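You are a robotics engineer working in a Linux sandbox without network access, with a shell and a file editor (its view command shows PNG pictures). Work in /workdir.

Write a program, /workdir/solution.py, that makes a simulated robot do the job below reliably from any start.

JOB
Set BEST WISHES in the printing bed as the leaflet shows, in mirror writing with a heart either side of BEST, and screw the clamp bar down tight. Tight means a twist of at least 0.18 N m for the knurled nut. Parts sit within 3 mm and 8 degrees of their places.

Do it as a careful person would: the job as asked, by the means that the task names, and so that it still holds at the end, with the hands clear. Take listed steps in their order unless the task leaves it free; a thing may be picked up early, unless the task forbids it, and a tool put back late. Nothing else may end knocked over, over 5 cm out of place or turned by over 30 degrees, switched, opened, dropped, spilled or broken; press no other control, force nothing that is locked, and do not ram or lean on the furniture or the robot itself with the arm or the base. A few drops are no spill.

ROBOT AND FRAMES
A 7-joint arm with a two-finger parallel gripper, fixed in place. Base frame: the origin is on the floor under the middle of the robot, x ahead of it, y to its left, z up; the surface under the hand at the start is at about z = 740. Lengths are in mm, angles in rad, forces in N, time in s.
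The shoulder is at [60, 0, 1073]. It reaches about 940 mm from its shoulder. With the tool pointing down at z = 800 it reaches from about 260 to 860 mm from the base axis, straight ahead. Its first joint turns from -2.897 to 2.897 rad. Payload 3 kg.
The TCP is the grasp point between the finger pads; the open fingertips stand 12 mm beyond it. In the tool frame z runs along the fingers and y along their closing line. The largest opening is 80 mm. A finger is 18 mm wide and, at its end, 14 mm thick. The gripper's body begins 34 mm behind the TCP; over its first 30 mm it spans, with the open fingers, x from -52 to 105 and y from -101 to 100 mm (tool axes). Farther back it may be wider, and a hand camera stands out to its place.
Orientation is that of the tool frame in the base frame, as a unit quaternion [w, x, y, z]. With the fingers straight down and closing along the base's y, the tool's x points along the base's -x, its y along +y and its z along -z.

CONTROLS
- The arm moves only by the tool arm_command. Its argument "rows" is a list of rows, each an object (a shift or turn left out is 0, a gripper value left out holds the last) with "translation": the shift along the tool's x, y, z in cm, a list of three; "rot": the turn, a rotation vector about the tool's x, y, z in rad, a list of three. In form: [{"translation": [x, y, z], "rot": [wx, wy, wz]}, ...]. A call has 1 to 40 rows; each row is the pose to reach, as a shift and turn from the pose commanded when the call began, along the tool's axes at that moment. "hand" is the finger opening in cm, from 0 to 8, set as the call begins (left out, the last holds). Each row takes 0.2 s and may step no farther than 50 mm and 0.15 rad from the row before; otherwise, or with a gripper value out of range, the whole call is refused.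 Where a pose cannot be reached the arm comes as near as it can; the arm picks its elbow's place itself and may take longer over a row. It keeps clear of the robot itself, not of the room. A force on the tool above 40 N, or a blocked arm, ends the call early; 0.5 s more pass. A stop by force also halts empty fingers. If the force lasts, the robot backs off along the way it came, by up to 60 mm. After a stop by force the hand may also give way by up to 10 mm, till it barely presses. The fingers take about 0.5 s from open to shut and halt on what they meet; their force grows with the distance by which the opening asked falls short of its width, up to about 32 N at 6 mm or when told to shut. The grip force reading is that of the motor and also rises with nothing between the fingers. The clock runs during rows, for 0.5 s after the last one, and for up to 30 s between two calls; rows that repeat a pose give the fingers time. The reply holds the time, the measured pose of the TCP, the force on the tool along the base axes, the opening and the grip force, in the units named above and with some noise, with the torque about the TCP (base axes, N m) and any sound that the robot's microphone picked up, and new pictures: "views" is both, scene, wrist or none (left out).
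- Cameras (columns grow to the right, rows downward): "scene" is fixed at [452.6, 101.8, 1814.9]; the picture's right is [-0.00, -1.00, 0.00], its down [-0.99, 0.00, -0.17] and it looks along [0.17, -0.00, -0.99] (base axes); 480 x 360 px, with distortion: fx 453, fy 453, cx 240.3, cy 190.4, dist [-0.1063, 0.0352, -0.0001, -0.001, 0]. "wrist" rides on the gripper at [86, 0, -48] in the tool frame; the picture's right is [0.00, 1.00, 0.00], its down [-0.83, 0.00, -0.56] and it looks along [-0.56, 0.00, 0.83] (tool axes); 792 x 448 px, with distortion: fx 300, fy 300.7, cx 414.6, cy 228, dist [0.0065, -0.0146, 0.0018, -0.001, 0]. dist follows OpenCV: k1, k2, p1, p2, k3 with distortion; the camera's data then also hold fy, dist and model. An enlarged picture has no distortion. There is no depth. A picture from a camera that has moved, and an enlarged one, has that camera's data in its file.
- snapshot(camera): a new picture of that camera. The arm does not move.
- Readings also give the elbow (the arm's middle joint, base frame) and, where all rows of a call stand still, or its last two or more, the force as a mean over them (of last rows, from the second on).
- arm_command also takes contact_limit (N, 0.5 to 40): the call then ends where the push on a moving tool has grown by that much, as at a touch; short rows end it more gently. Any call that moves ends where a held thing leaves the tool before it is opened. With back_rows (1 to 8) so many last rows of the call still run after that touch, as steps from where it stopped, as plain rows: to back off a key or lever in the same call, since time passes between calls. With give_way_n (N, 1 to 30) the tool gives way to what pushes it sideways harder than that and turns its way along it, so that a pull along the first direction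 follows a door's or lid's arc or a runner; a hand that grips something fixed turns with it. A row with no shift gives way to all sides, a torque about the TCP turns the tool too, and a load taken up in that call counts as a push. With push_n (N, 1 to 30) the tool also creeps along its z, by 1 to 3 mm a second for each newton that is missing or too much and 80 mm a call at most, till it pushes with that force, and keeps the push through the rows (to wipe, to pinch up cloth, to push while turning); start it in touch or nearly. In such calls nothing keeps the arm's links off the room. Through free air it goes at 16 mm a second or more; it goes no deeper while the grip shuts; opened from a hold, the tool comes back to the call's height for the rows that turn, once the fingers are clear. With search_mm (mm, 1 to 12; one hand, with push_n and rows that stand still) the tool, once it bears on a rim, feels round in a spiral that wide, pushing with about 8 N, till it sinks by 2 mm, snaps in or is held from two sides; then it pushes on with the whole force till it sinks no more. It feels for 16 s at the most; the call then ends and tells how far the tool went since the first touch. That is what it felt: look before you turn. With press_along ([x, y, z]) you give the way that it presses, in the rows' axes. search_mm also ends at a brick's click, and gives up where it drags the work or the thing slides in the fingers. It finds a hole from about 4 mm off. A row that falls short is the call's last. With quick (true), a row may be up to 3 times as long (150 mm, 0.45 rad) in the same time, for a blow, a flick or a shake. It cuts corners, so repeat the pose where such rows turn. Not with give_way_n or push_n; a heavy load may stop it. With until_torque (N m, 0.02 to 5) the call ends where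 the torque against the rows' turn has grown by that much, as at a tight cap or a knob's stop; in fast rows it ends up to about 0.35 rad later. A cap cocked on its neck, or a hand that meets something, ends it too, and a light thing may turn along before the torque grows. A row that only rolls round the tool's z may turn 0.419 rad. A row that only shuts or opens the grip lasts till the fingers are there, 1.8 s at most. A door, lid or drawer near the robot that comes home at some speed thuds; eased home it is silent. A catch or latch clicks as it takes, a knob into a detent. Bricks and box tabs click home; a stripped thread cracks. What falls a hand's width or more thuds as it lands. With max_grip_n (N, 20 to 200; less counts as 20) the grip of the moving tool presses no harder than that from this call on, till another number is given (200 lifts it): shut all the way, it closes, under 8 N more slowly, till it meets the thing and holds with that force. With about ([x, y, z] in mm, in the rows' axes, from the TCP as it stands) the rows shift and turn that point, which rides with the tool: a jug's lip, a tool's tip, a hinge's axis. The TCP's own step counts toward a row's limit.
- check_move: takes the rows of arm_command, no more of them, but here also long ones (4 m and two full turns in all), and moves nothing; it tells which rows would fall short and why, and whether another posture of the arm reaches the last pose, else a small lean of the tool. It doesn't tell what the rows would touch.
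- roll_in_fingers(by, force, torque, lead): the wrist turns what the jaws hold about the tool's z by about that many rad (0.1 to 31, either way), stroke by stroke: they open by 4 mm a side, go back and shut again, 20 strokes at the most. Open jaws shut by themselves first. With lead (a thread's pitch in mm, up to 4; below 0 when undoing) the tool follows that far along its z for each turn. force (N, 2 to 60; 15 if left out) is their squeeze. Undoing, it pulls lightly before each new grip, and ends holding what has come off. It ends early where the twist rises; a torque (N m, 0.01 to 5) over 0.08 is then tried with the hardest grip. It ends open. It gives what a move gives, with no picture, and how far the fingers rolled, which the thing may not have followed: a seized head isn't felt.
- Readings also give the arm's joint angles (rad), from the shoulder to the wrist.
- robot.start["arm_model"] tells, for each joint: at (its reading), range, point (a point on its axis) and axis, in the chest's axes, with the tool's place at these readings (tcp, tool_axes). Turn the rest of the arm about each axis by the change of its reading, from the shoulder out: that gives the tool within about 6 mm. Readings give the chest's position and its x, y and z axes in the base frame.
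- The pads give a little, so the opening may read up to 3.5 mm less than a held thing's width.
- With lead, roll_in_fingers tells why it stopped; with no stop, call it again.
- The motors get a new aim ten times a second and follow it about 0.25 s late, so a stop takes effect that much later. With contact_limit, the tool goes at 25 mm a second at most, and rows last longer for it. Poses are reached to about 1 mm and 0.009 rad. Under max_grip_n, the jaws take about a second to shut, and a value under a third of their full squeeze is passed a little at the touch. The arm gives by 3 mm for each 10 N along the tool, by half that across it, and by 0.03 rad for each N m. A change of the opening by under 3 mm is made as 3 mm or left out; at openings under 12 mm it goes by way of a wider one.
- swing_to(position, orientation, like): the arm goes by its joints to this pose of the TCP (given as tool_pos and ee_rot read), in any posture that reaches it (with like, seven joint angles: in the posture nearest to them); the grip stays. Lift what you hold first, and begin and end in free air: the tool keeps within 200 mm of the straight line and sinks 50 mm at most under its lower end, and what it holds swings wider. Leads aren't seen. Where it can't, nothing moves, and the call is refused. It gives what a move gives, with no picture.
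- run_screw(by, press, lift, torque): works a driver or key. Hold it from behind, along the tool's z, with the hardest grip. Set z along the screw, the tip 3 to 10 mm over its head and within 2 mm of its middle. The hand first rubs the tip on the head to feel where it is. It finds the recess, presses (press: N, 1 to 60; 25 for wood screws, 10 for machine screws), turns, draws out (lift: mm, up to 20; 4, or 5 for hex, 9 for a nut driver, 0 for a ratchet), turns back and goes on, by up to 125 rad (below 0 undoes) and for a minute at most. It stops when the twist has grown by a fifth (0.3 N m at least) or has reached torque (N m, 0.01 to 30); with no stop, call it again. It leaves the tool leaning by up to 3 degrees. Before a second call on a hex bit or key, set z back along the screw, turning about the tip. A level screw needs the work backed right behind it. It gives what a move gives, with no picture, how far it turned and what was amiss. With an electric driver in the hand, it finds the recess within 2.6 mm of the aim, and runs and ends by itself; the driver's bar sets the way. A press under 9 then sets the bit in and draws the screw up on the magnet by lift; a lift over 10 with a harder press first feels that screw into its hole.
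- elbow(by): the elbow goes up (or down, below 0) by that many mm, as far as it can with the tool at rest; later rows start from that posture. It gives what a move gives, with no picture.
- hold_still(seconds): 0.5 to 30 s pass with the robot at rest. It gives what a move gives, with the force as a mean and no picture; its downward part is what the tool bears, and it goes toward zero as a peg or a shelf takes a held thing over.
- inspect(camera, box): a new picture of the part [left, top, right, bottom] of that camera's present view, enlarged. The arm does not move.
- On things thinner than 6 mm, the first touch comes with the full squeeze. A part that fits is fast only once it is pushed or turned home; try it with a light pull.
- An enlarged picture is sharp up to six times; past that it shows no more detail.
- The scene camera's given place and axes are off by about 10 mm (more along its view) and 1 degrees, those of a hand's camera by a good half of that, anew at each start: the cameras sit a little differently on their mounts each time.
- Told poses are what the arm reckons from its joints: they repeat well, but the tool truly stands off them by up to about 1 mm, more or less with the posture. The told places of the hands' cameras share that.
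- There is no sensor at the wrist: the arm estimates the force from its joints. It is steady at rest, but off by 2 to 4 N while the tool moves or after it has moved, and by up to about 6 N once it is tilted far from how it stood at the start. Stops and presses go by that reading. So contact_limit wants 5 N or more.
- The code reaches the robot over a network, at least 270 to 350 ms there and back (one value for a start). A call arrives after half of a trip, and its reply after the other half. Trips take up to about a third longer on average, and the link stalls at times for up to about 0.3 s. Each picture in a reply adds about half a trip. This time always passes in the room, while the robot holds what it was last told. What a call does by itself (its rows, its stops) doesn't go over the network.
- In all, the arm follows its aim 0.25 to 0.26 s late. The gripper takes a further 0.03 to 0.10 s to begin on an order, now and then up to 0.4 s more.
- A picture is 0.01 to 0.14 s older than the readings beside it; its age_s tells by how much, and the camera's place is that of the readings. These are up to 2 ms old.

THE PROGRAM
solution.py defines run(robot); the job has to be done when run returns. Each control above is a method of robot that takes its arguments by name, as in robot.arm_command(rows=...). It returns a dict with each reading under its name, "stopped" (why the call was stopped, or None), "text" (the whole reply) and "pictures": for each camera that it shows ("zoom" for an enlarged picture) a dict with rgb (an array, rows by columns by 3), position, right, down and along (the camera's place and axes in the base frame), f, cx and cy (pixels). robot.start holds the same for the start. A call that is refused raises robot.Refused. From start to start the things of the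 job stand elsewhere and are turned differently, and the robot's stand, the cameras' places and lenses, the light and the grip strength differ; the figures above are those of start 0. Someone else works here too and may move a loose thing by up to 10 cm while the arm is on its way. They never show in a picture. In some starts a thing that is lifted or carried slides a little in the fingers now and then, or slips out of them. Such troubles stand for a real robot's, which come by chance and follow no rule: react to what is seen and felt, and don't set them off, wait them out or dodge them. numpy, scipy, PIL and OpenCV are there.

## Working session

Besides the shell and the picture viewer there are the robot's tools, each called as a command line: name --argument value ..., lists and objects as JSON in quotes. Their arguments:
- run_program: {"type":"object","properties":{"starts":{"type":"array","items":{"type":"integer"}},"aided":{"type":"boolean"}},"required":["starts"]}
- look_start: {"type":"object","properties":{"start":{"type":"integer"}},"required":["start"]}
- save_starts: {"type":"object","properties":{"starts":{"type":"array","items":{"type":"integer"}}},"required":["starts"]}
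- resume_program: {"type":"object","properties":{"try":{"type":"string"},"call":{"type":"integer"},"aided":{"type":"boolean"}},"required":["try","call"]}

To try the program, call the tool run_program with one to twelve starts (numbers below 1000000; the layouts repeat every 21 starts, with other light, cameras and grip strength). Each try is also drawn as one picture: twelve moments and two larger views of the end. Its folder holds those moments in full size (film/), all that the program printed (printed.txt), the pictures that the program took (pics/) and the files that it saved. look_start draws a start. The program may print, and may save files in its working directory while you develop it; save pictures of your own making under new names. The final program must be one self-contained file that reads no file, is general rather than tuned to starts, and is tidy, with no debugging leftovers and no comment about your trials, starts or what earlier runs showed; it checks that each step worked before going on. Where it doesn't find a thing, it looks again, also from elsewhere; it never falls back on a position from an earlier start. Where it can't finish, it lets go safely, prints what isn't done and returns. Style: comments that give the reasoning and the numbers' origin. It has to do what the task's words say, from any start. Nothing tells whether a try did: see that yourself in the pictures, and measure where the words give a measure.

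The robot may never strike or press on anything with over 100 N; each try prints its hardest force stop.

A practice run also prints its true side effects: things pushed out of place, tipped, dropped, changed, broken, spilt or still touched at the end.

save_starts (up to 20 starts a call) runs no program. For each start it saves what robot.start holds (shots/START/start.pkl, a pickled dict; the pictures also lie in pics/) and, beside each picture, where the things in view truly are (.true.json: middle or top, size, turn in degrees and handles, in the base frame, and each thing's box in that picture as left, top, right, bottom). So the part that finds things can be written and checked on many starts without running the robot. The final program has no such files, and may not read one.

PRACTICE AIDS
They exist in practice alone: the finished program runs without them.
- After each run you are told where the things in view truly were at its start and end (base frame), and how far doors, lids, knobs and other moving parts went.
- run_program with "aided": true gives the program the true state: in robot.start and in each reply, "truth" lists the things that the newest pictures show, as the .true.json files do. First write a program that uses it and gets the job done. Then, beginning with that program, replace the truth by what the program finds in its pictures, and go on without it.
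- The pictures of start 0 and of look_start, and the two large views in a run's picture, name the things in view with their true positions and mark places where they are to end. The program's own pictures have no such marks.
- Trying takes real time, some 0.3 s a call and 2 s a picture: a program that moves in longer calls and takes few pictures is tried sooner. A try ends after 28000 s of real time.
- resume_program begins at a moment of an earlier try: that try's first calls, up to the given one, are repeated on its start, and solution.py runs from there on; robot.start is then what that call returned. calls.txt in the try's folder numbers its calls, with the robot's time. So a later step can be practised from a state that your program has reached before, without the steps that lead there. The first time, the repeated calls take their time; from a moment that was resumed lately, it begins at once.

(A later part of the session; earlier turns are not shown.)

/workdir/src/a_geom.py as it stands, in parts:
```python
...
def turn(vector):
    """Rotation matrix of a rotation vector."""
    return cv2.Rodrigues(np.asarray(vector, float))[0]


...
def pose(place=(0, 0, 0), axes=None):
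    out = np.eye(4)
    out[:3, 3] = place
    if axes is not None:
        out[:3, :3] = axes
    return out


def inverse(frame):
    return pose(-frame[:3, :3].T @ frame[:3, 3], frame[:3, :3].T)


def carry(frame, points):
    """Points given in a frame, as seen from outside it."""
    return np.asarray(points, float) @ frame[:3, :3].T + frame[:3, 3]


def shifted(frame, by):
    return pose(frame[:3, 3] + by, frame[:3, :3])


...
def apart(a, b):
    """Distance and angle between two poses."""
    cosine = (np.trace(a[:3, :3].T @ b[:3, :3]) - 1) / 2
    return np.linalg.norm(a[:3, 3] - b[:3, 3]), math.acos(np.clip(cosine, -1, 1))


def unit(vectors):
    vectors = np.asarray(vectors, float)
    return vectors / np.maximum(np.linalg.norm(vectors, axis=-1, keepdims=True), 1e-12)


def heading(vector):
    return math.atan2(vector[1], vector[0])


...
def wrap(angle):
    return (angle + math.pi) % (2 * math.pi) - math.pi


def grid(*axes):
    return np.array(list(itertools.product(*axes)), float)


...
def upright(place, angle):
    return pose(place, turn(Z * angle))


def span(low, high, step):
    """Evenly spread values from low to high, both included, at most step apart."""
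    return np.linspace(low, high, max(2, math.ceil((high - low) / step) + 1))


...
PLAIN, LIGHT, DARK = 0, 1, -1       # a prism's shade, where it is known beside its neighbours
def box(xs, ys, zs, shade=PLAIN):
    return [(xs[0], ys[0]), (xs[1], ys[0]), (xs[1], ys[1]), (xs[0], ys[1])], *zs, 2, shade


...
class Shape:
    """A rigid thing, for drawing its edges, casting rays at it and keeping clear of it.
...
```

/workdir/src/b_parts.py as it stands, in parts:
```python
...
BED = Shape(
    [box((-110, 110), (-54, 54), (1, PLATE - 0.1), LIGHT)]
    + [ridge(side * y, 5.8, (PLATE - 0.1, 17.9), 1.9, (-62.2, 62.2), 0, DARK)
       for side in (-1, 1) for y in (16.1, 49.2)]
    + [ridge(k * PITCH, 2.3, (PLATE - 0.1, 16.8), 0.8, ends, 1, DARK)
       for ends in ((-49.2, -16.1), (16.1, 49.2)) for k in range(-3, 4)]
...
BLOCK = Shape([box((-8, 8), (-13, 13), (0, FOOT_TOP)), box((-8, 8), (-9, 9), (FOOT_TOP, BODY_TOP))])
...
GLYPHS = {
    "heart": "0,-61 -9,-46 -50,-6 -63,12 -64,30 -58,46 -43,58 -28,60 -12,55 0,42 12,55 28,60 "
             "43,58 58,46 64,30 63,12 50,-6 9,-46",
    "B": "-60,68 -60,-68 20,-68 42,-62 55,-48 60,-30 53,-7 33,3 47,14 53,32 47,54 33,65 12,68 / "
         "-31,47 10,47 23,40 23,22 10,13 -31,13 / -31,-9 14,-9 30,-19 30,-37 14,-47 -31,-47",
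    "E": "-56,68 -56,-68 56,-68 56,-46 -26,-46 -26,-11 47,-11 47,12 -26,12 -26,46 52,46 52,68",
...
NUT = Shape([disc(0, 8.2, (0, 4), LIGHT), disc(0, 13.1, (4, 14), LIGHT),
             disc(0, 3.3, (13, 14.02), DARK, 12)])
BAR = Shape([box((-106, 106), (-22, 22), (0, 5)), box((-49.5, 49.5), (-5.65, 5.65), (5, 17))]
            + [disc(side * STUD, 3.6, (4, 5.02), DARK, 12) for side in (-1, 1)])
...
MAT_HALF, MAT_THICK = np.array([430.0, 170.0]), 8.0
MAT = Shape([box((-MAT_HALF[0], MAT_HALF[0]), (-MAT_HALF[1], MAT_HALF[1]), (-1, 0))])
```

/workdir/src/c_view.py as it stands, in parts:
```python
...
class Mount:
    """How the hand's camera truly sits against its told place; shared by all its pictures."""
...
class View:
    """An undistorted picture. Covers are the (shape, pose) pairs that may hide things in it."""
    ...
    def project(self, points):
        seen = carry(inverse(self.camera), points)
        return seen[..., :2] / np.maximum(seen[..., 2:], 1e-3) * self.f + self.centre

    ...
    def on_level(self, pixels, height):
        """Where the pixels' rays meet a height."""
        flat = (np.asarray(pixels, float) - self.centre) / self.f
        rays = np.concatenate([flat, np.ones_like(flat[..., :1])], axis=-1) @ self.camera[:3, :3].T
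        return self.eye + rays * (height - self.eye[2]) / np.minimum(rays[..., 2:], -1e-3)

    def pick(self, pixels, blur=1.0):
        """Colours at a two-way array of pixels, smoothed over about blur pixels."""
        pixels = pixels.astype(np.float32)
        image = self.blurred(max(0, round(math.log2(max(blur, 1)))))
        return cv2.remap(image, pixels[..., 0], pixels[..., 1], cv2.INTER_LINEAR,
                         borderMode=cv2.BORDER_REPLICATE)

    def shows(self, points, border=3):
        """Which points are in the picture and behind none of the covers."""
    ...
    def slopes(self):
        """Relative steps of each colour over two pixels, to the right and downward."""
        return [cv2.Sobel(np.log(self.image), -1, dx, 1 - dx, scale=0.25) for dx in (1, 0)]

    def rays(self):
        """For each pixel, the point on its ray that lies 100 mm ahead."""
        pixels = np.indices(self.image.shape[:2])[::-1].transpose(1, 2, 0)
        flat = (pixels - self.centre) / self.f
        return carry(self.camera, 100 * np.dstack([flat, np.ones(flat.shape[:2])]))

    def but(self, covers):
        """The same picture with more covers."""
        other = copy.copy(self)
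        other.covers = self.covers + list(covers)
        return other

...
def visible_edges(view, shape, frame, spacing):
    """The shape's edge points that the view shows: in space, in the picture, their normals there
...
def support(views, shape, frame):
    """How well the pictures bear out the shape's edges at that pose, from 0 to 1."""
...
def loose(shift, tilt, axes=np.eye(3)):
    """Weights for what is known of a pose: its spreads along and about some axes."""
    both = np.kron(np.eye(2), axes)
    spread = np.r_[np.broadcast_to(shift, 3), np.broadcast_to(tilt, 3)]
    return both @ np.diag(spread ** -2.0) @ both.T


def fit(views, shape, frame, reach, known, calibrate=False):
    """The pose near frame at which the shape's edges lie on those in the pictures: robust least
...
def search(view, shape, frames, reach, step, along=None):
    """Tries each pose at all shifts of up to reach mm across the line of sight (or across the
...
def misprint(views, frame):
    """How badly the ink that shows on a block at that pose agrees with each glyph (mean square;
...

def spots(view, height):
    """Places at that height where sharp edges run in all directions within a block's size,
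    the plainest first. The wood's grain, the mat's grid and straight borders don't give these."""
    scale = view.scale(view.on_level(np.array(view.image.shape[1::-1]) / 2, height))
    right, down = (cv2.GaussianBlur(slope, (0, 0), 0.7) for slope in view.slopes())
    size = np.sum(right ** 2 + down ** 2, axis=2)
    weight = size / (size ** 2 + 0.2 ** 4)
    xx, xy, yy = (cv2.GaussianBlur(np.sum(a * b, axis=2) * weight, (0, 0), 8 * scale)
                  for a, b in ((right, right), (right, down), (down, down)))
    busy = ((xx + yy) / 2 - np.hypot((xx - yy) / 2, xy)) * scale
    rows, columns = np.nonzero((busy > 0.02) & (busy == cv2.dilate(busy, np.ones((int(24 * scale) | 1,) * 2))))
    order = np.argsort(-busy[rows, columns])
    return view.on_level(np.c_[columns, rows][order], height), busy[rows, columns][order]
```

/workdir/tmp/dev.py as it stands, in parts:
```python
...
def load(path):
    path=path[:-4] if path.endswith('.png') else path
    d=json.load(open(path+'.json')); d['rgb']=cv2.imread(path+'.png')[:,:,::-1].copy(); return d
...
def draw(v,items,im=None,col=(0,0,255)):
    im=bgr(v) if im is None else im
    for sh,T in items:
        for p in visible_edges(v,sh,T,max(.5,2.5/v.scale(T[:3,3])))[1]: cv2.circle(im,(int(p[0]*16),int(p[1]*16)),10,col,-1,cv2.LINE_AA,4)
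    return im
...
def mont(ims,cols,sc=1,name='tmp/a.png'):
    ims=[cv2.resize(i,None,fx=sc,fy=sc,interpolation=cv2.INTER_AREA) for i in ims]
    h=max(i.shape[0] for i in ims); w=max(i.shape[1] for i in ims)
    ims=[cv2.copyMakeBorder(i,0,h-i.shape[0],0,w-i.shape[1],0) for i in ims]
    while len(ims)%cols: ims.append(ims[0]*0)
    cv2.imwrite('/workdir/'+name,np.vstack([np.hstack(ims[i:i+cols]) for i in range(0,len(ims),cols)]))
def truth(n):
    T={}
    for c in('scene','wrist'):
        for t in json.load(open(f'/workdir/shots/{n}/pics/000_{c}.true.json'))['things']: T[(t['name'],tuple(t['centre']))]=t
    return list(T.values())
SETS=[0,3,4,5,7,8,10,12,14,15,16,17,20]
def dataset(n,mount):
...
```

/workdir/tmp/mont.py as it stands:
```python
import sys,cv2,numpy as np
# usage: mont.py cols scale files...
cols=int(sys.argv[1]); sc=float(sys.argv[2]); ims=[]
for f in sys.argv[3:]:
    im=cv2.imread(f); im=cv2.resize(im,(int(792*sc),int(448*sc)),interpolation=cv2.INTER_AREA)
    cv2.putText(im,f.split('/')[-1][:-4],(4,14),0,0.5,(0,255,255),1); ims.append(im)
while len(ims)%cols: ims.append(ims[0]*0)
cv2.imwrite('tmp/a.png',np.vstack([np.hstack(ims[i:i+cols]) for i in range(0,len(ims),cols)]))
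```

View /workdir/tmp/a.png

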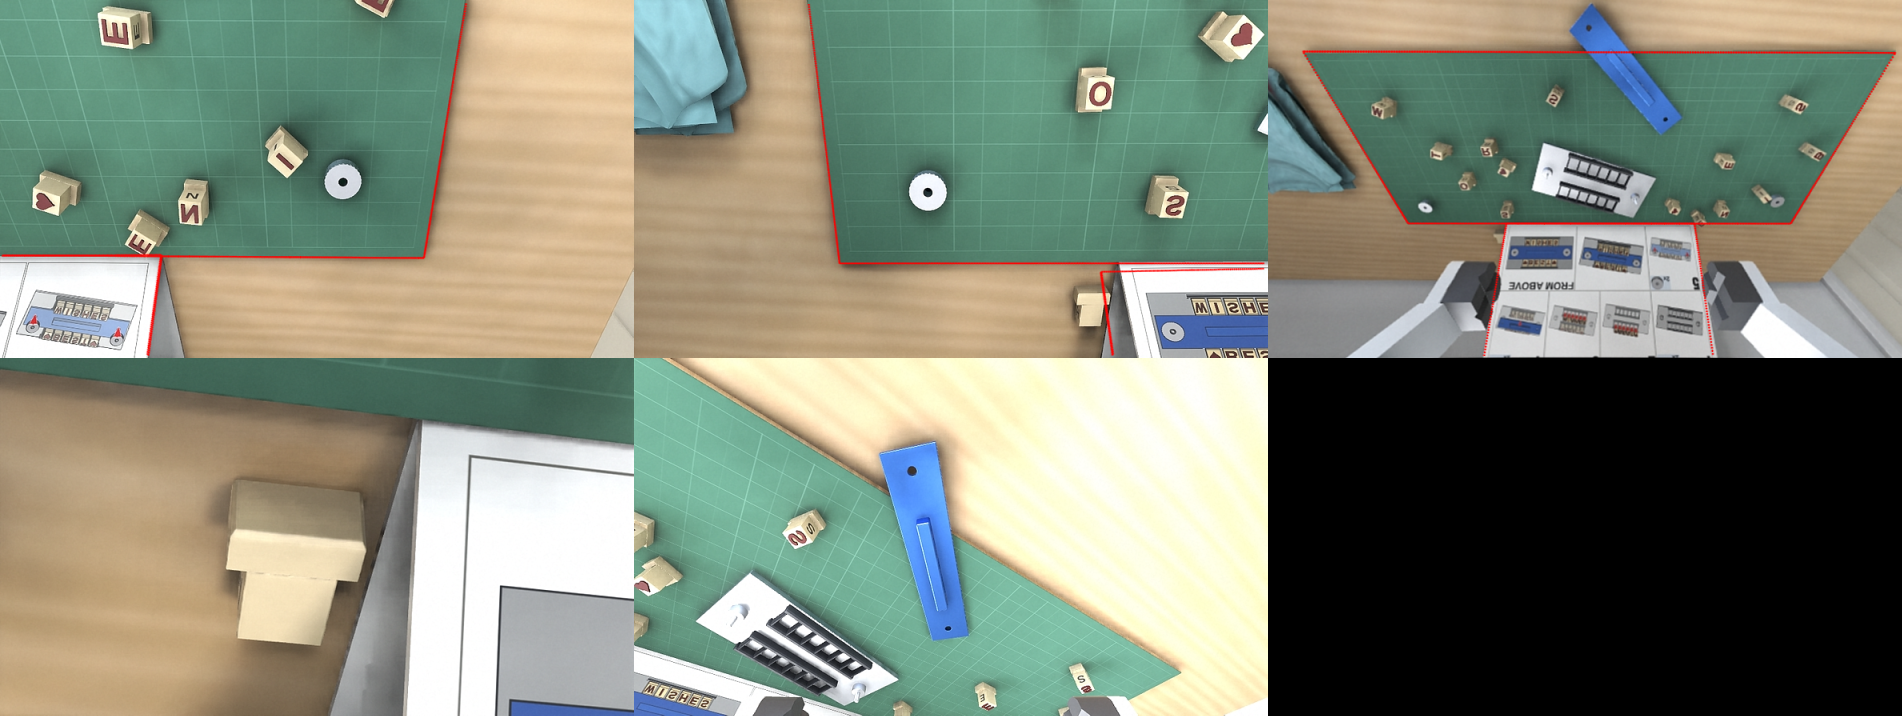

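```bash
cd /workdir/tmp && cat > t7.py <<'E'
from dev import *
cal=pickle.load(open('cal.pkl','rb')); ims=[]
def wedge(w,a,h): return Shape([([(0,0),(h*math.tan(a),0),(h*math.tan(a),h)],-w,w,0,PLAIN)])
for n in (4,12,17,20,7):
    m=Mount(); m.shift=cal[n][1]; D=dataset(n,m); M=cal[n][2]
    vs=D['tile']+D['over']+D['last']
    r=[]
    for hx in(428,430,432):
      for hy in(168,169,170,171):
        S=Shape([box((-hx,hx),(-hy,hy),(-8,0))]); T=fit(vs,S,M,4,loose((20,20,.02),(.0001,.0001,.1))); r.append((support(vs,S,T),hx,hy,T))
    b=max(r,key=lambda e:e[0]); print(n,'mat',b[:3],b[3][:3,3],math.degrees(heading(b[3][:3,1]))); M=b[3]
    vs+=D['leaflet']; r=[]
    for w in(207,209,211,213):
        for a in(28,30,32):
            S=wedge(w,math.radians(a),262); T=fit(vs,S,M@pose((0,176,-8)),6,loose((20,20,.02),(.0001,.0001,.1))); r.append((support(vs,S,T),w,a,T,S))
    b=max(r,key=lambda e:e[0]); print('   leaflet',b[:3],(inverse(M)@b[3])[:3,3],math.degrees(heading(b[3][:3,1])))
    if n in(12,20):
        ims+=[draw(v,[(b[4],b[3])]) for v in(D['tile'][6],D['tile'][8],D['leaflet'][0],D['last'][0])]
        st=pickle.load(open(f'/workdir/shots/{n}/start.pkl','rb')); v=View.of(st['pictures']['scene'],Mount()); ims.append(draw(v,[(b[4],b[3])]))
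        v=View.of(st['pictures']['wrist'],m); ims.append(draw(v,[(b[4],b[3])]))
mont(ims,3,.8)
E
python3 t7.py
```

```text
4 mat (np.float64(0.5482697206909621), 430, 170) [660.2  150.65 748.48] -0.07174299546066457
   leaflet (np.float64(0.5344788091769083), 213, 28) [  1.96 176.31  -8.  ] -0.19854842906076953
12 mat (np.float64(0.5214548719994845), 430, 170) [710.79  99.69 747.57] -0.06482067492419287
   leaflet (np.float64(0.5388959662124128), 213, 28) [  1.61 176.36  -8.01] -0.3098261706699394
17 mat (np.float64(0.518158286055599), 430, 170) [659.45 150.43 747.79] 0.2764326755767339
   leaflet (np.float64(0.5206829819680867), 213, 30) [  0.05 175.94  -7.99] 0.1865614704012519
20 mat (np.float64(0.5101662623376406), 430, 171) [634.01 103.04 748.13] 0.8840323027676904
   leaflet (np.float64(0.6076616264925129), 211, 30) [  3.15 177.66  -8.  ] 0.9214186012537138
7 mat (np.float64(0.48479164284569753), 430, 169) [659.71 149.84 748.2 ] -0.3940923399644059
   leaflet (np.float64(0.5619231213283341), 213, 30) [  1.78 176.26  -7.99] -0.47338760600100815
```

View /workdir/tmp/a.png

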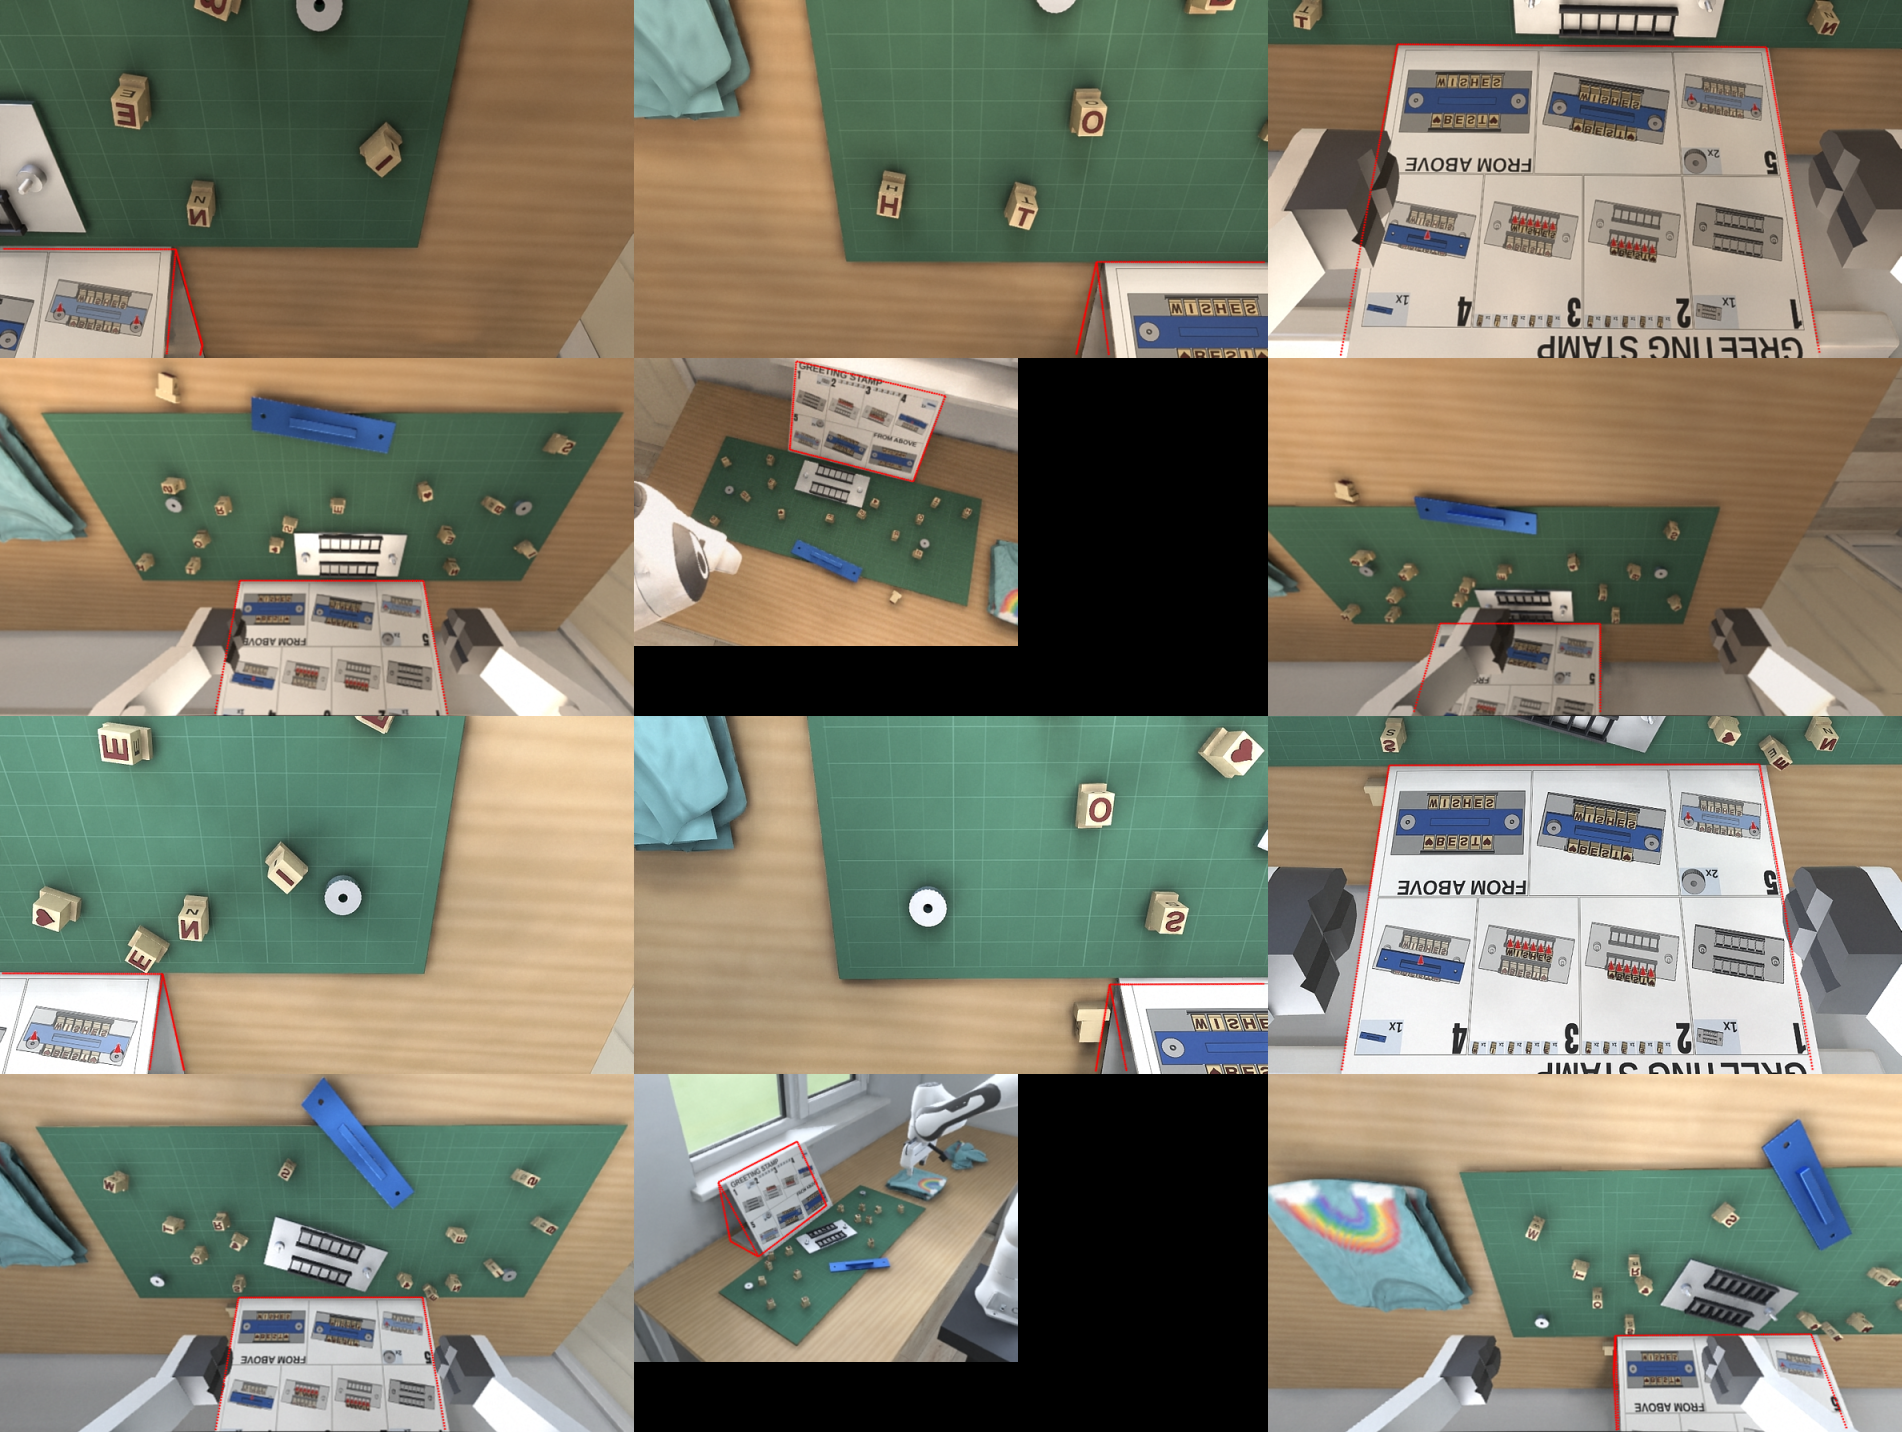

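```bash
cd /workdir
python3 - <<'E'
s=open('src/b_parts.py').read()
a=s.index("MAT = Shape(")
s=s[:a]+'''MAT = Shape([box((-MAT_HALF[0], MAT_HALF[0]), (-MAT_HALF[1], MAT_HALF[1]), (-MAT_THICK, 0))])
LEAFLET_HALF, LEAFLET_DEEP, LEAFLET_HIGH = 210.5, 151.0, 262.0
LEAFLET = Shape([([(0, 0), (LEAFLET_DEEP, 0), (LEAFLET_DEEP, LEAFLET_HIGH)],
                  -LEAFLET_HALF, LEAFLET_HALF, 0, PLAIN)])
LEAFLET_ON_MAT = pose((0, 176.5, -MAT_THICK))
MAT_TOP = 740.0 + MAT_THICK         # the task gives the table's height

SHAPES = {"bed": BED, "bar": BAR, "nut": NUT}
HALF_TURN = pose(axes=turn(Z * math.pi))


class Part:
    """A loose thing. A block's name is its glyph, or None while that hasn't been read."""

    def __init__(self, name, frame):
        self.name, self.frame, self.seated = name, frame, False
        self.shape = SHAPES.get(name, BLOCK)

    @property
    def middle(self):
        return carry(self.frame, self.shape.middle)

    @property
    def corners(self):
        return carry(self.frame, self.shape.corners)

    @property
    def standing(self):
        return self.frame[2, 2] > math.cos(0.1)
'''
open('src/b_parts.py','w').write(s)
s=open('src/c_view.py').read()
a=s.index("def spots(")
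s=s[:a]+'''def spots(view, height, explained):
    """Places at that height where sharp edges, other than the explained ones, run in all
    directions within a block's size. Blocks give 0.25 and more, the mat's grid under 0.09."""
    scale = view.scale(view.on_level(np.array(view.image.shape[1::-1]) / 2, height))
    right, down = (cv2.GaussianBlur(slope, (0, 0), 0.7) for slope in view.slopes())
    size = np.sum(right ** 2 + down ** 2, axis=2)
    weight = size / (size ** 2 + 0.2 ** 4) * ~explained
    xx, xy, yy = (cv2.GaussianBlur(np.sum(a * b, axis=2) * weight, (0, 0), 8 * scale)
                  for a, b in ((right, right), (right, down), (down, down)))
    busy = ((xx + yy) / 2 - np.hypot((xx - yy) / 2, xy)) * scale
    peak = busy == cv2.dilate(busy, np.ones((int(24 * scale) | 1,) * 2))
    rows, columns = np.nonzero(peak & (busy > 0.11))
    order = np.argsort(-busy[rows, columns])
    return view.on_level(np.c_[columns, rows][order], height)
'''
open('src/c_view.py','w').write(s)
E
cat > src/e_world.py <<'E'
# ---------------------------------------------------------------------------
# What is known of the table, and recognising things on it.
# ---------------------------------------------------------------------------

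def ratios(colours):
    """Logs of green over red and of green over blue."""
    logs = np.log(colours)
    return logs[..., 1] - logs[..., 0], logs[..., 1] - logs[..., 2]


def blobs(mask, least):
    """The masks of the patches that are at least so many cells wide, the largest first."""
    solid = cv2.morphologyEx(mask.astype(np.uint8), cv2.MORPH_OPEN, np.ones((least, least)))
    _, labels, stats, _ = cv2.connectedComponentsWithStats(solid)
    return [labels == k + 1 for k in np.argsort(-stats[1:, cv2.CC_STAT_AREA])]


def colour_map(views, cells, test):
    """Which cells of a level grid pass a test of their colour in any of the views."""
    passed = np.zeros(cells.shape[:2], bool)
    for view in views:
        shown = view.shows(cells.reshape(-1, 3)).reshape(passed.shape)
        passed |= shown & test(*ratios(view.pick(view.project(cells))))
    return passed


def level_grid(xs, ys, height):
    return grid(xs, ys, [height]).reshape(len(xs), len(ys), 3)


def rectangle(points):
    """Frame (x along its length, y away from the robot) and sides of the box round points."""
    middle, sides, angle = cv2.minAreaRect(points[:, :2].astype(np.float32))
    angle = math.radians(angle if sides[0] > sides[1] else angle + 90)
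    frame = upright([*middle, points[0, 2]], angle)
    return (frame if frame[:2, 1] @ middle > 0 else frame @ HALF_TURN), sorted(sides)[::-1]


def find_mat(views):
    """The largest green patch within reach: its frame and sides, or None."""
    cells = level_grid(np.arange(-300, 1200, 5), np.arange(-1100, 1100, 5), MAT_TOP)
    patches = blobs(colour_map(views, cells, lambda red, blue: (red > 0.18) & (blue > 0.07)), 3)
    return rectangle(cells[patches[0]]) if patches and patches[0].sum() > 800 else None


def all_attitudes(shape):
    """Rotations about 15 degrees apart, without those that a shape's symmetry repeats."""
    heights = np.linspace(1, -1, 170)
    poles = [turn(Z * 2.39996 * k) @ turn(Y * math.acos(h)) for k, h in enumerate(heights)]
    spins = [0] if shape is NUT else np.arange(12) * math.pi / 12
    return [pole @ turn(Z * spin) for pole in poles for spin in spins]


def centred(shape, middle, axes):
    return pose(middle - axes @ shape.middle, axes)


def distinct(found, count):
    """The first poses of a search that differ in more than their spin by half a turn."""
    kept = []
    for _, frame in found:
        if all(min(apart(frame, other)[1], apart(frame @ HALF_TURN, other)[1]) > 0.35
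               for other in kept):
            kept.append(frame)
            if len(kept) == count:
                break
    return kept


def judge(views, shape, frame):
    """How well the pictures show that shape at that pose, and the part it would be. A block is
    turned so that its glyph stands the right way, and named if no other glyph comes near."""
    score = support(views, shape, frame)
    if shape is not BLOCK:
        return score, Part(next(name for name in SHAPES if SHAPES[name] is shape), frame)
    errors, (top, sides) = misprint(views, frame)
    best, second = np.argsort(errors.min(axis=1))[:2]
    error = errors[best].min()
    read = (top > 60 or sides > 90) and errors[second].min() > 1.25 * error + 0.004
    part = Part(list(GLYPHS)[best] if read else None, frame @ HALF_TURN if errors[best].argmin() else frame)
    part.dbg = score, error, errors[second].min(), abs(errors[best, 0] - errors[best, 1]), top, sides
    return score - 3 * error, part


class World:
    """The mat, the leaflet, the loose parts and, as outlines, whatever else lies about."""

    def __init__(self, mat):
        self.mat, self.leaflet = mat, mat @ LEAFLET_ON_MAT
        self.parts, self.cloth, self.strangers = [], [], []

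    def named(self, name):
        return [part for part in self.parts if part.name == name]

    def floor(self, points, margin=0.0):
        """Height of the mat or the table under points; margin widens the mat."""
        inside = (abs(carry(inverse(self.mat), points)[..., :2]) < MAT_HALF + margin).all(axis=-1)
        return np.where(inside, MAT_TOP, MAT_TOP - MAT_THICK)

    def covers(self, *but):
        return [(LEAFLET, self.leaflet)] + [(p.shape, p.frame) for p in self.parts if p not in but]

    def shift(self, part, frame):
        """Notes a part's new pose; what sits in the bed goes along with it."""
        if part.shape is BED:
            for rider in self.parts:
                if rider.seated:
                    rider.frame = frame @ inverse(part.frame) @ rider.frame
        part.frame = frame

    # --- finding the large things ---

    def map_cloth(self, views):
        """The folded shirt beside the mat: green or teal patches off the mat."""
        cells = carry(self.mat, level_grid(np.arange(-750, 750, 5), np.arange(-420, 330, 5), 5))
        teal = colour_map(views, cells, lambda red, blue: (red > 0.08) & (blue > -0.2))
        off = self.floor(cells, margin=15) < MAT_TOP
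        self.cloth = [cells[patch] for patch in blobs(teal & off, 3) if patch.sum() > 60]

    def find_bed(self, view):
        """The bed anywhere on or beside the mat, with its y away from the robot."""
        view, found = view.but([(LEAFLET, self.leaflet)]), []
        for x in (-330, -110, 110, 330):
            frames = [self.mat @ upright((x, -40, 0), a) for a in span(-1.55, 1.55, 0.07)]
            found += search(view, BED, frames, 170, 2.5, -Z)[:1]
        return max(found, key=lambda entry: entry[0])

    def find_bar(self, views):
        """Where the largest blue patch lies, and along which way; or None."""
        cells = carry(self.mat, level_grid(np.arange(-650, 650, 4), np.arange(-480, 330, 4), 3))
        views = [view.but([(LEAFLET, self.leaflet)]) for view in views]
        patches = blobs(colour_map(views, cells, lambda red, blue: (red > 0.25) & (blue < -0.25)), 3)
        return rectangle(cells[patches[0]])[0] if patches and patches[0].sum() > 150 else None

    # --- finding the small things ---

    def explained(self, view):
        """The pixels whose edges belong to known things. Of the flat ones only the edges count,
        as something may lie on them."""
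        mask = np.zeros(view.image.shape[:2], np.uint8)

        def fill(points):
            if (carry(inverse(view.camera), points)[:, 2] > 5).all():
                hull = cv2.convexHull(view.project(points).astype(np.int32))
                cv2.fillConvexPoly(mask, hull, 1)

        for shape, frame in [(MAT, self.mat)] + self.covers():
            if shape in (MAT, BED, BAR):
                for column, row in visible_edges(view, shape, frame, 1.0)[1].astype(int):
                    mask[row, column] = 1
            else:
                fill(carry(frame, shape.corners))
        for patch in self.cloth:
            rim = patch[cv2.convexHull(patch[:, :2].astype(np.float32), returnPoints=False)[:, 0]]
            fill((rim[:, None] + grid((-15, 15), (-15, 15), (-13, 25))).reshape(-1, 3))
        coarse = view.rays()[::4, ::4]
        far = view.eye + 3 * (coarse.reshape(-1, 3) - view.eye)
        hand = ~view.shows(far, border=-9).reshape(coarse.shape[:2])
        mask |= cv2.dilate(cv2.resize(hand.astype(np.uint8), mask.shape[::-1]), np.ones((15, 15)))
        width = int(4 * view.scale(view.on_level(np.array(mask.shape[::-1]) / 2, MAT_TOP))) | 1
        return cv2.dilate(mask, np.ones((width, width))) > 0

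    def unexplained(self, view):
        """Places where the view shows something unknown, on the table round the mat."""
        places = spots(view, MAT_TOP + 15, self.explained(view))
        x, y, _ = carry(inverse(self.mat), places).T
        return places[(abs(x) < 600) & (y > -480) & (y < 300)]

    def on_floor(self, views, shape, frame, reach):
        """The fit of a part that stands upright on the mat or on the table."""
        place = np.array([*frame[:2, 3], self.floor(frame[:3, 3])])
        start = upright(place, heading(frame[:3, 0]))
        spin = 0.003 if shape is NUT else 0.3
        return fit(views, shape, start, reach, loose((9, 9, 0.15), (0.003, 0.003, spin)))

    def standing_at(self, view, place):
        """The best guess at a block or nut that stands near the place: (score, part)."""
        view, guesses = view.but(self.covers()), []
        for shape, angles, count in ((BLOCK, np.arange(24) * math.pi / 24, 2), (NUT, [0], 1)):
            height = self.floor(place) + shape.middle[2]
            middle = view.on_level(view.project(place), height)
            found = search(view, shape, [centred(shape, middle, turn(Z * a)) for a in angles], 14, 1.0, -Z)
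            guesses += [judge([view], shape, self.on_floor([view], shape, frame, 2))
                        for frame in distinct(found, count)]
        return max(guesses, key=lambda guess: guess[0])

    def lying_at(self, views, place):
        """The best guess at a block or nut near the place, in any attitude: (score, part). The
        first view gives attitudes and a line of sight, the last the place along that line."""
        views, guesses = [view.but(self.covers()) for view in views], []
        for shape, count in ((BLOCK, 14), (NUT, 4)):
            frames = [centred(shape, place, axes) for axes in all_attitudes(shape)]
            for frame in distinct(search(views[0], shape, frames, 20, 1.0), count):
                if len(views) > 1:
                    line = unit(carry(frame, shape.middle) - views[0].eye)
                    frames = [shifted(frame, line * mm) for mm in span(-45, 25, 2.5)]
                    frame = search(views[-1], shape, frames, 2, 1.0)[0][1]
                guesses.append(judge(views, shape, fit(views, shape, frame, 3, loose(9, 0.3))))
        return max(guesses, key=lambda guess: guess[0])
E
cd tmp && cat > t8.py <<'E'
from dev import *
cal=pickle.load(open('cal.pkl','rb')); ims=[]
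def tname(t): return t['name'].replace('letter ','').replace(' block','').replace('knurled ','').replace('clamp ','')
for n in map(int,sys.argv[1:]) if len(sys.argv)>1 else SETS:
    m=Mount(); m.shift=cal[n][1]; D=dataset(n,m); W=World(cal[n][2]); W.parts.append(Part('bed',cal[n][0])); t0=time.time()
    vs=D['tile']; W.map_cloth(vs); b=W.find_bar(vs); cl=[v for v in D['close'] if v.shows(carry(b,BAR.corners)).all()][-1:]
    fr=[b@pose(axes=turn(Y*a)@turn(X*c)@turn(Z*e)) for a in span(-.15,.15,.075) for c in span(-.3,.3,.15) for e in(-.04,0,.04)]
    B=fit(cl,BAR,search(cl[0],BAR,fr,20,2)[0][1],6,loose(9,.3)); W.parts.append(Part('bar',B))
    tr=truth(n); tb=[t for t in tr if tname(t)=='bar'][0]
    print('==',n,'bar %.2f'%support(cl,BAR,B),W.parts[-1].middle-tb['centre'],'tilt %.0f'%math.degrees(math.acos(B[2,2])),tb['tilt'],'cloth',[len(c) for c in W.cloth])
    good=[];bad=[]
    for v in vs:
        for p in W.unexplained(v):
            if not v.shows(p+grid((-20,20),(-20,20),(-15,15))).all(): continue
            s,q=W.standing_at(v,p); t=min(tr,key=lambda t:np.linalg.norm(q.middle-t['centre'])); d=q.middle-t['centre']
            ok=np.linalg.norm(d)<4 and tname(t).lower()==str(q.name).lower() and t['tilt']==0
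            dy=wrap(heading(q.frame[:3,0])-math.radians(t['yaw'])) if q.name!='nut' else 0
            if s>.38 and q.name: W.parts.append(q)
            if ok and s>.38 and (abs(dy)<.1 or q.name in'HI') or (q.name in('N','O','R') and s>.38 and np.linalg.norm(d)>25): good.append((s,*getattr(q,'dbg',(s,0,1))[:3],np.linalg.norm(d) if ok else 0))
            else: print('  ',q.name,'%.2f'%s,np.array(getattr(q,'dbg',[]))*100,q.middle.round(),tname(t),t['tilt'],d.round(),'%.0f'%math.degrees(dy))
    g=np.array(good); print('  good',len(g),'min score %.2f edges %.2f max err %.3f min ratio %.2f maxd %.1f'%(g[:,0].min(),g[:,1].min(),g[:,2].max(),(g[:,3]/(g[:,2]+1e-9)).min(),g[:,4].max()),'left',[p.round()[:2].tolist() for v in vs for p in W.unexplained(v)],'%.0fs'%(time.time()-t0))
    pickle.dump([(p.name,p.frame) for p in W.parts],open(f'w{n}.pkl','wb'))
E
python3 t8.py
```

```text
== 0 bar 0.66 [ 0.08 -0.4  -1.21] tilt 7 6 cloth [688]
  good 17 min score 0.45 edges 0.51 max err 0.035 min ratio 2.06 maxd 2.0 left [[854.0, 358.0], [856.0, 349.0]] 3s
== 3 bar 0.63 [0.01 0.12 0.14] tilt 7 6 cloth [668]
   nut 0.20 [] [ 850. -108.  747.] t 22 [  4.   1. -12.] 0
  good 17 min score 0.48 edges 0.54 max err 0.031 min ratio 1.67 maxd 2.7 left [[833.0, -100.0], [848.0, -107.0]] 3s
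== 4 bar 0.64 [ 0.28 -0.1   0.04] tilt 2 0 cloth [669]
   nut 0.24 [] [465. 118. 747.] w 90 [-5. -2. -1.] 0
   T 0.34 [   50.79     5.65     9.47    14.18 21871.68     0.  ] [742. 496. 763.] i 0 [ 4.  1. -1.] -1
  good 17 min score 0.50 edges 0.52 max err 0.022 min ratio 3.15 maxd 2.1 left [[455.0, 116.0], [487.0, 121.0]] 3s
== 5 bar 0.69 [-1.43  0.12  0.66] tilt 0 0 cloth [729]
   R 0.38 [   51.25     4.45     8.01     9.8  21390.26  8949.33] [687. 351. 763.] s 0 [ 34. -11.  -1.] -1
   None 0.41 [   49.27     2.79     3.7      7.33 22522.98 10664.09] [831. 237. 763.] t 0 [-1.  2. -1.] 1
   N 0.35 [   52.11     5.7      9.07     0.01 19757.15 14735.39] [477. 761. 763.] i 0 [ 27. -24.  -1.] 179
   I 0.26 [   47.71     7.25    10.53     0.   20299.77 14438.95] [444. 782. 763.] i 0 [-6. -3. -1.] -2
   O 0.37 [   49.98     4.35    12.21     0.   22202.03  9879.37] [780. 357. 763.] h 0 [-44.  59.  -1.] 83
  good 10 min score 0.38 edges 0.48 max err 0.043 min ratio 1.47 maxd 2.5 left [[582.0, 278.0], [438.0, 444.0], [589.0, 297.0], [790.0, 375.0], [579.0, 282.0], [686.0, 355.0], [826.0, 235.0], [694.0, 348.0], [428.0, 419.0], [589.0, 284.0], [483.0, 763.0], [435.0, 775.0], [778.0, 362.0], [841.0, 239.0], [690.0, 355.0], [828.0, 234.0]] 3s
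== 7 bar 0.72 [-0.05 -0.43 -0.12] tilt 10 10 cloth [661]
   W 0.38 [   46.16     2.78     9.65    13.05 23845.73  4330.44] [374. -61. 755.] w 0 [ 1. -0. -1.] -0
   N 0.32 [   49.64     5.97     8.06     0.03 19915.18 14148.75] [774. 401. 763.] e 0 [32. 49. -1.] -30
  good 15 min score 0.53 edges 0.57 max err 0.024 min ratio 3.44 maxd 1.9 left [[372.0, -63.0], [380.0, -68.0], [762.0, 402.0]] 3s
== 8 bar 0.72 [ 0.51 -0.58 -2.39] tilt 4 4 cloth [643]
   nut 0.24 [] [440. -84. 747.] s 90 [-7. -2. -1.] 0
  good 17 min score 0.41 edges 0.53 max err 0.040 min ratio 1.59 maxd 1.6 left [[432.0, -72.0], [432.0, -89.0]] 3s
== 10 bar 0.63 [-0.15 -0.29 -0.18] tilt 1 0 cloth [666]
   nut 0.23 [] [478.  -8. 747.] w 22 [  4.  -3. -12.] 0
  good 16 min score 0.50 edges 0.54 max err 0.027 min ratio 2.88 maxd 2.7 left [[463.0, 0.0], [462.0, -17.0], [473.0, -5.0], [692.0, 216.0], [713.0, 199.0]] 3s
== 12 bar 0.68 [ 0.83 -1.08  0.07] tilt 0 0 cloth [651]
   nut 0.21 [] [ 503. -129.  747.] w 90 [-5. -2. -1.] 0
  good 16 min score 0.46 edges 0.52 max err 0.032 min ratio 2.31 maxd 1.9 left [[499.0, -110.0], [494.0, -132.0], [522.0, -123.0], [759.0, 177.0]] 3s
== 14 bar 0.66 [ 0.94 -0.61 -0.69] tilt 15 16 cloth [690]
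  good 17 min score 0.50 edges 0.54 max err 0.034 min ratio 3.05 maxd 1.6 left [] 3s
== 15 bar 0.66 [-0.33 -1.54  0.3 ] tilt 10 10 cloth [635]
   nut 0.25 [] [ 533. -140.  747.] s 23 [ -1.   3. -12.] 0
   nut 0.32 [] [797.  73. 755.] printing bed 0 [ 29. -28.  -8.] 0
  good 16 min score 0.40 edges 0.52 max err 0.044 min ratio 1.53 maxd 2.2 left [[531.0, -146.0], [532.0, -145.0], [803.0, 87.0]] 3s
== 16 bar 0.69 [ 0.1  -0.54  0.16] tilt 4 4 cloth [631]
   nut 0.15 [] [486. 466. 755.] i 0 [-165.   62.   -9.] 0
   nut 0.18 [] [470. 160. 747.] w 24 [ -2.   2. -12.] 0
   nut 0.17 [] [669. 464. 755.] b 0 [-25.  23.  -9.] 0
  good 16 min score 0.38 edges 0.49 max err 0.039 min ratio 1.71 maxd 2.4 left [[459.0, 170.0], [480.0, 472.0], [466.0, 156.0], [486.0, 150.0], [470.0, 159.0], [654.0, 465.0], [488.0, 472.0], [659.0, 465.0]] 3s
== 17 bar 0.75 [0.2  0.39 0.7 ] tilt 0 0 cloth [640]
   nut 0.21 [] [462. 468. 747.] s 90 [-1.  6. -1.] 0
  good 17 min score 0.47 edges 0.52 max err 0.040 min ratio 1.52 maxd 2.1 left [[448.0, 467.0], [480.0, 459.0]] 3s
== 20 bar 0.74 [0.99 0.6  0.12] tilt 1 0 cloth [625]
   nut 0.16 [] [ 843. -120.  747.] h 90 [-2.  4. -1.] 0
  good 18 min score 0.48 edges 0.52 max err 0.036 min ratio 2.61 maxd 2.8 left [[837.0, -127.0], [830.0, -131.0], [854.0, -127.0]] 3s
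```

```bash
cd /workdir && A=(runs/012_start5/pics/*zoom.png); B=(runs/012_start16/pics/*zoom.png); python3 tmp/mont.py 2 1.0 ${A[9]} ${A[12]} ${B[6]} ${B[11]}
```

```text
(no output)
```

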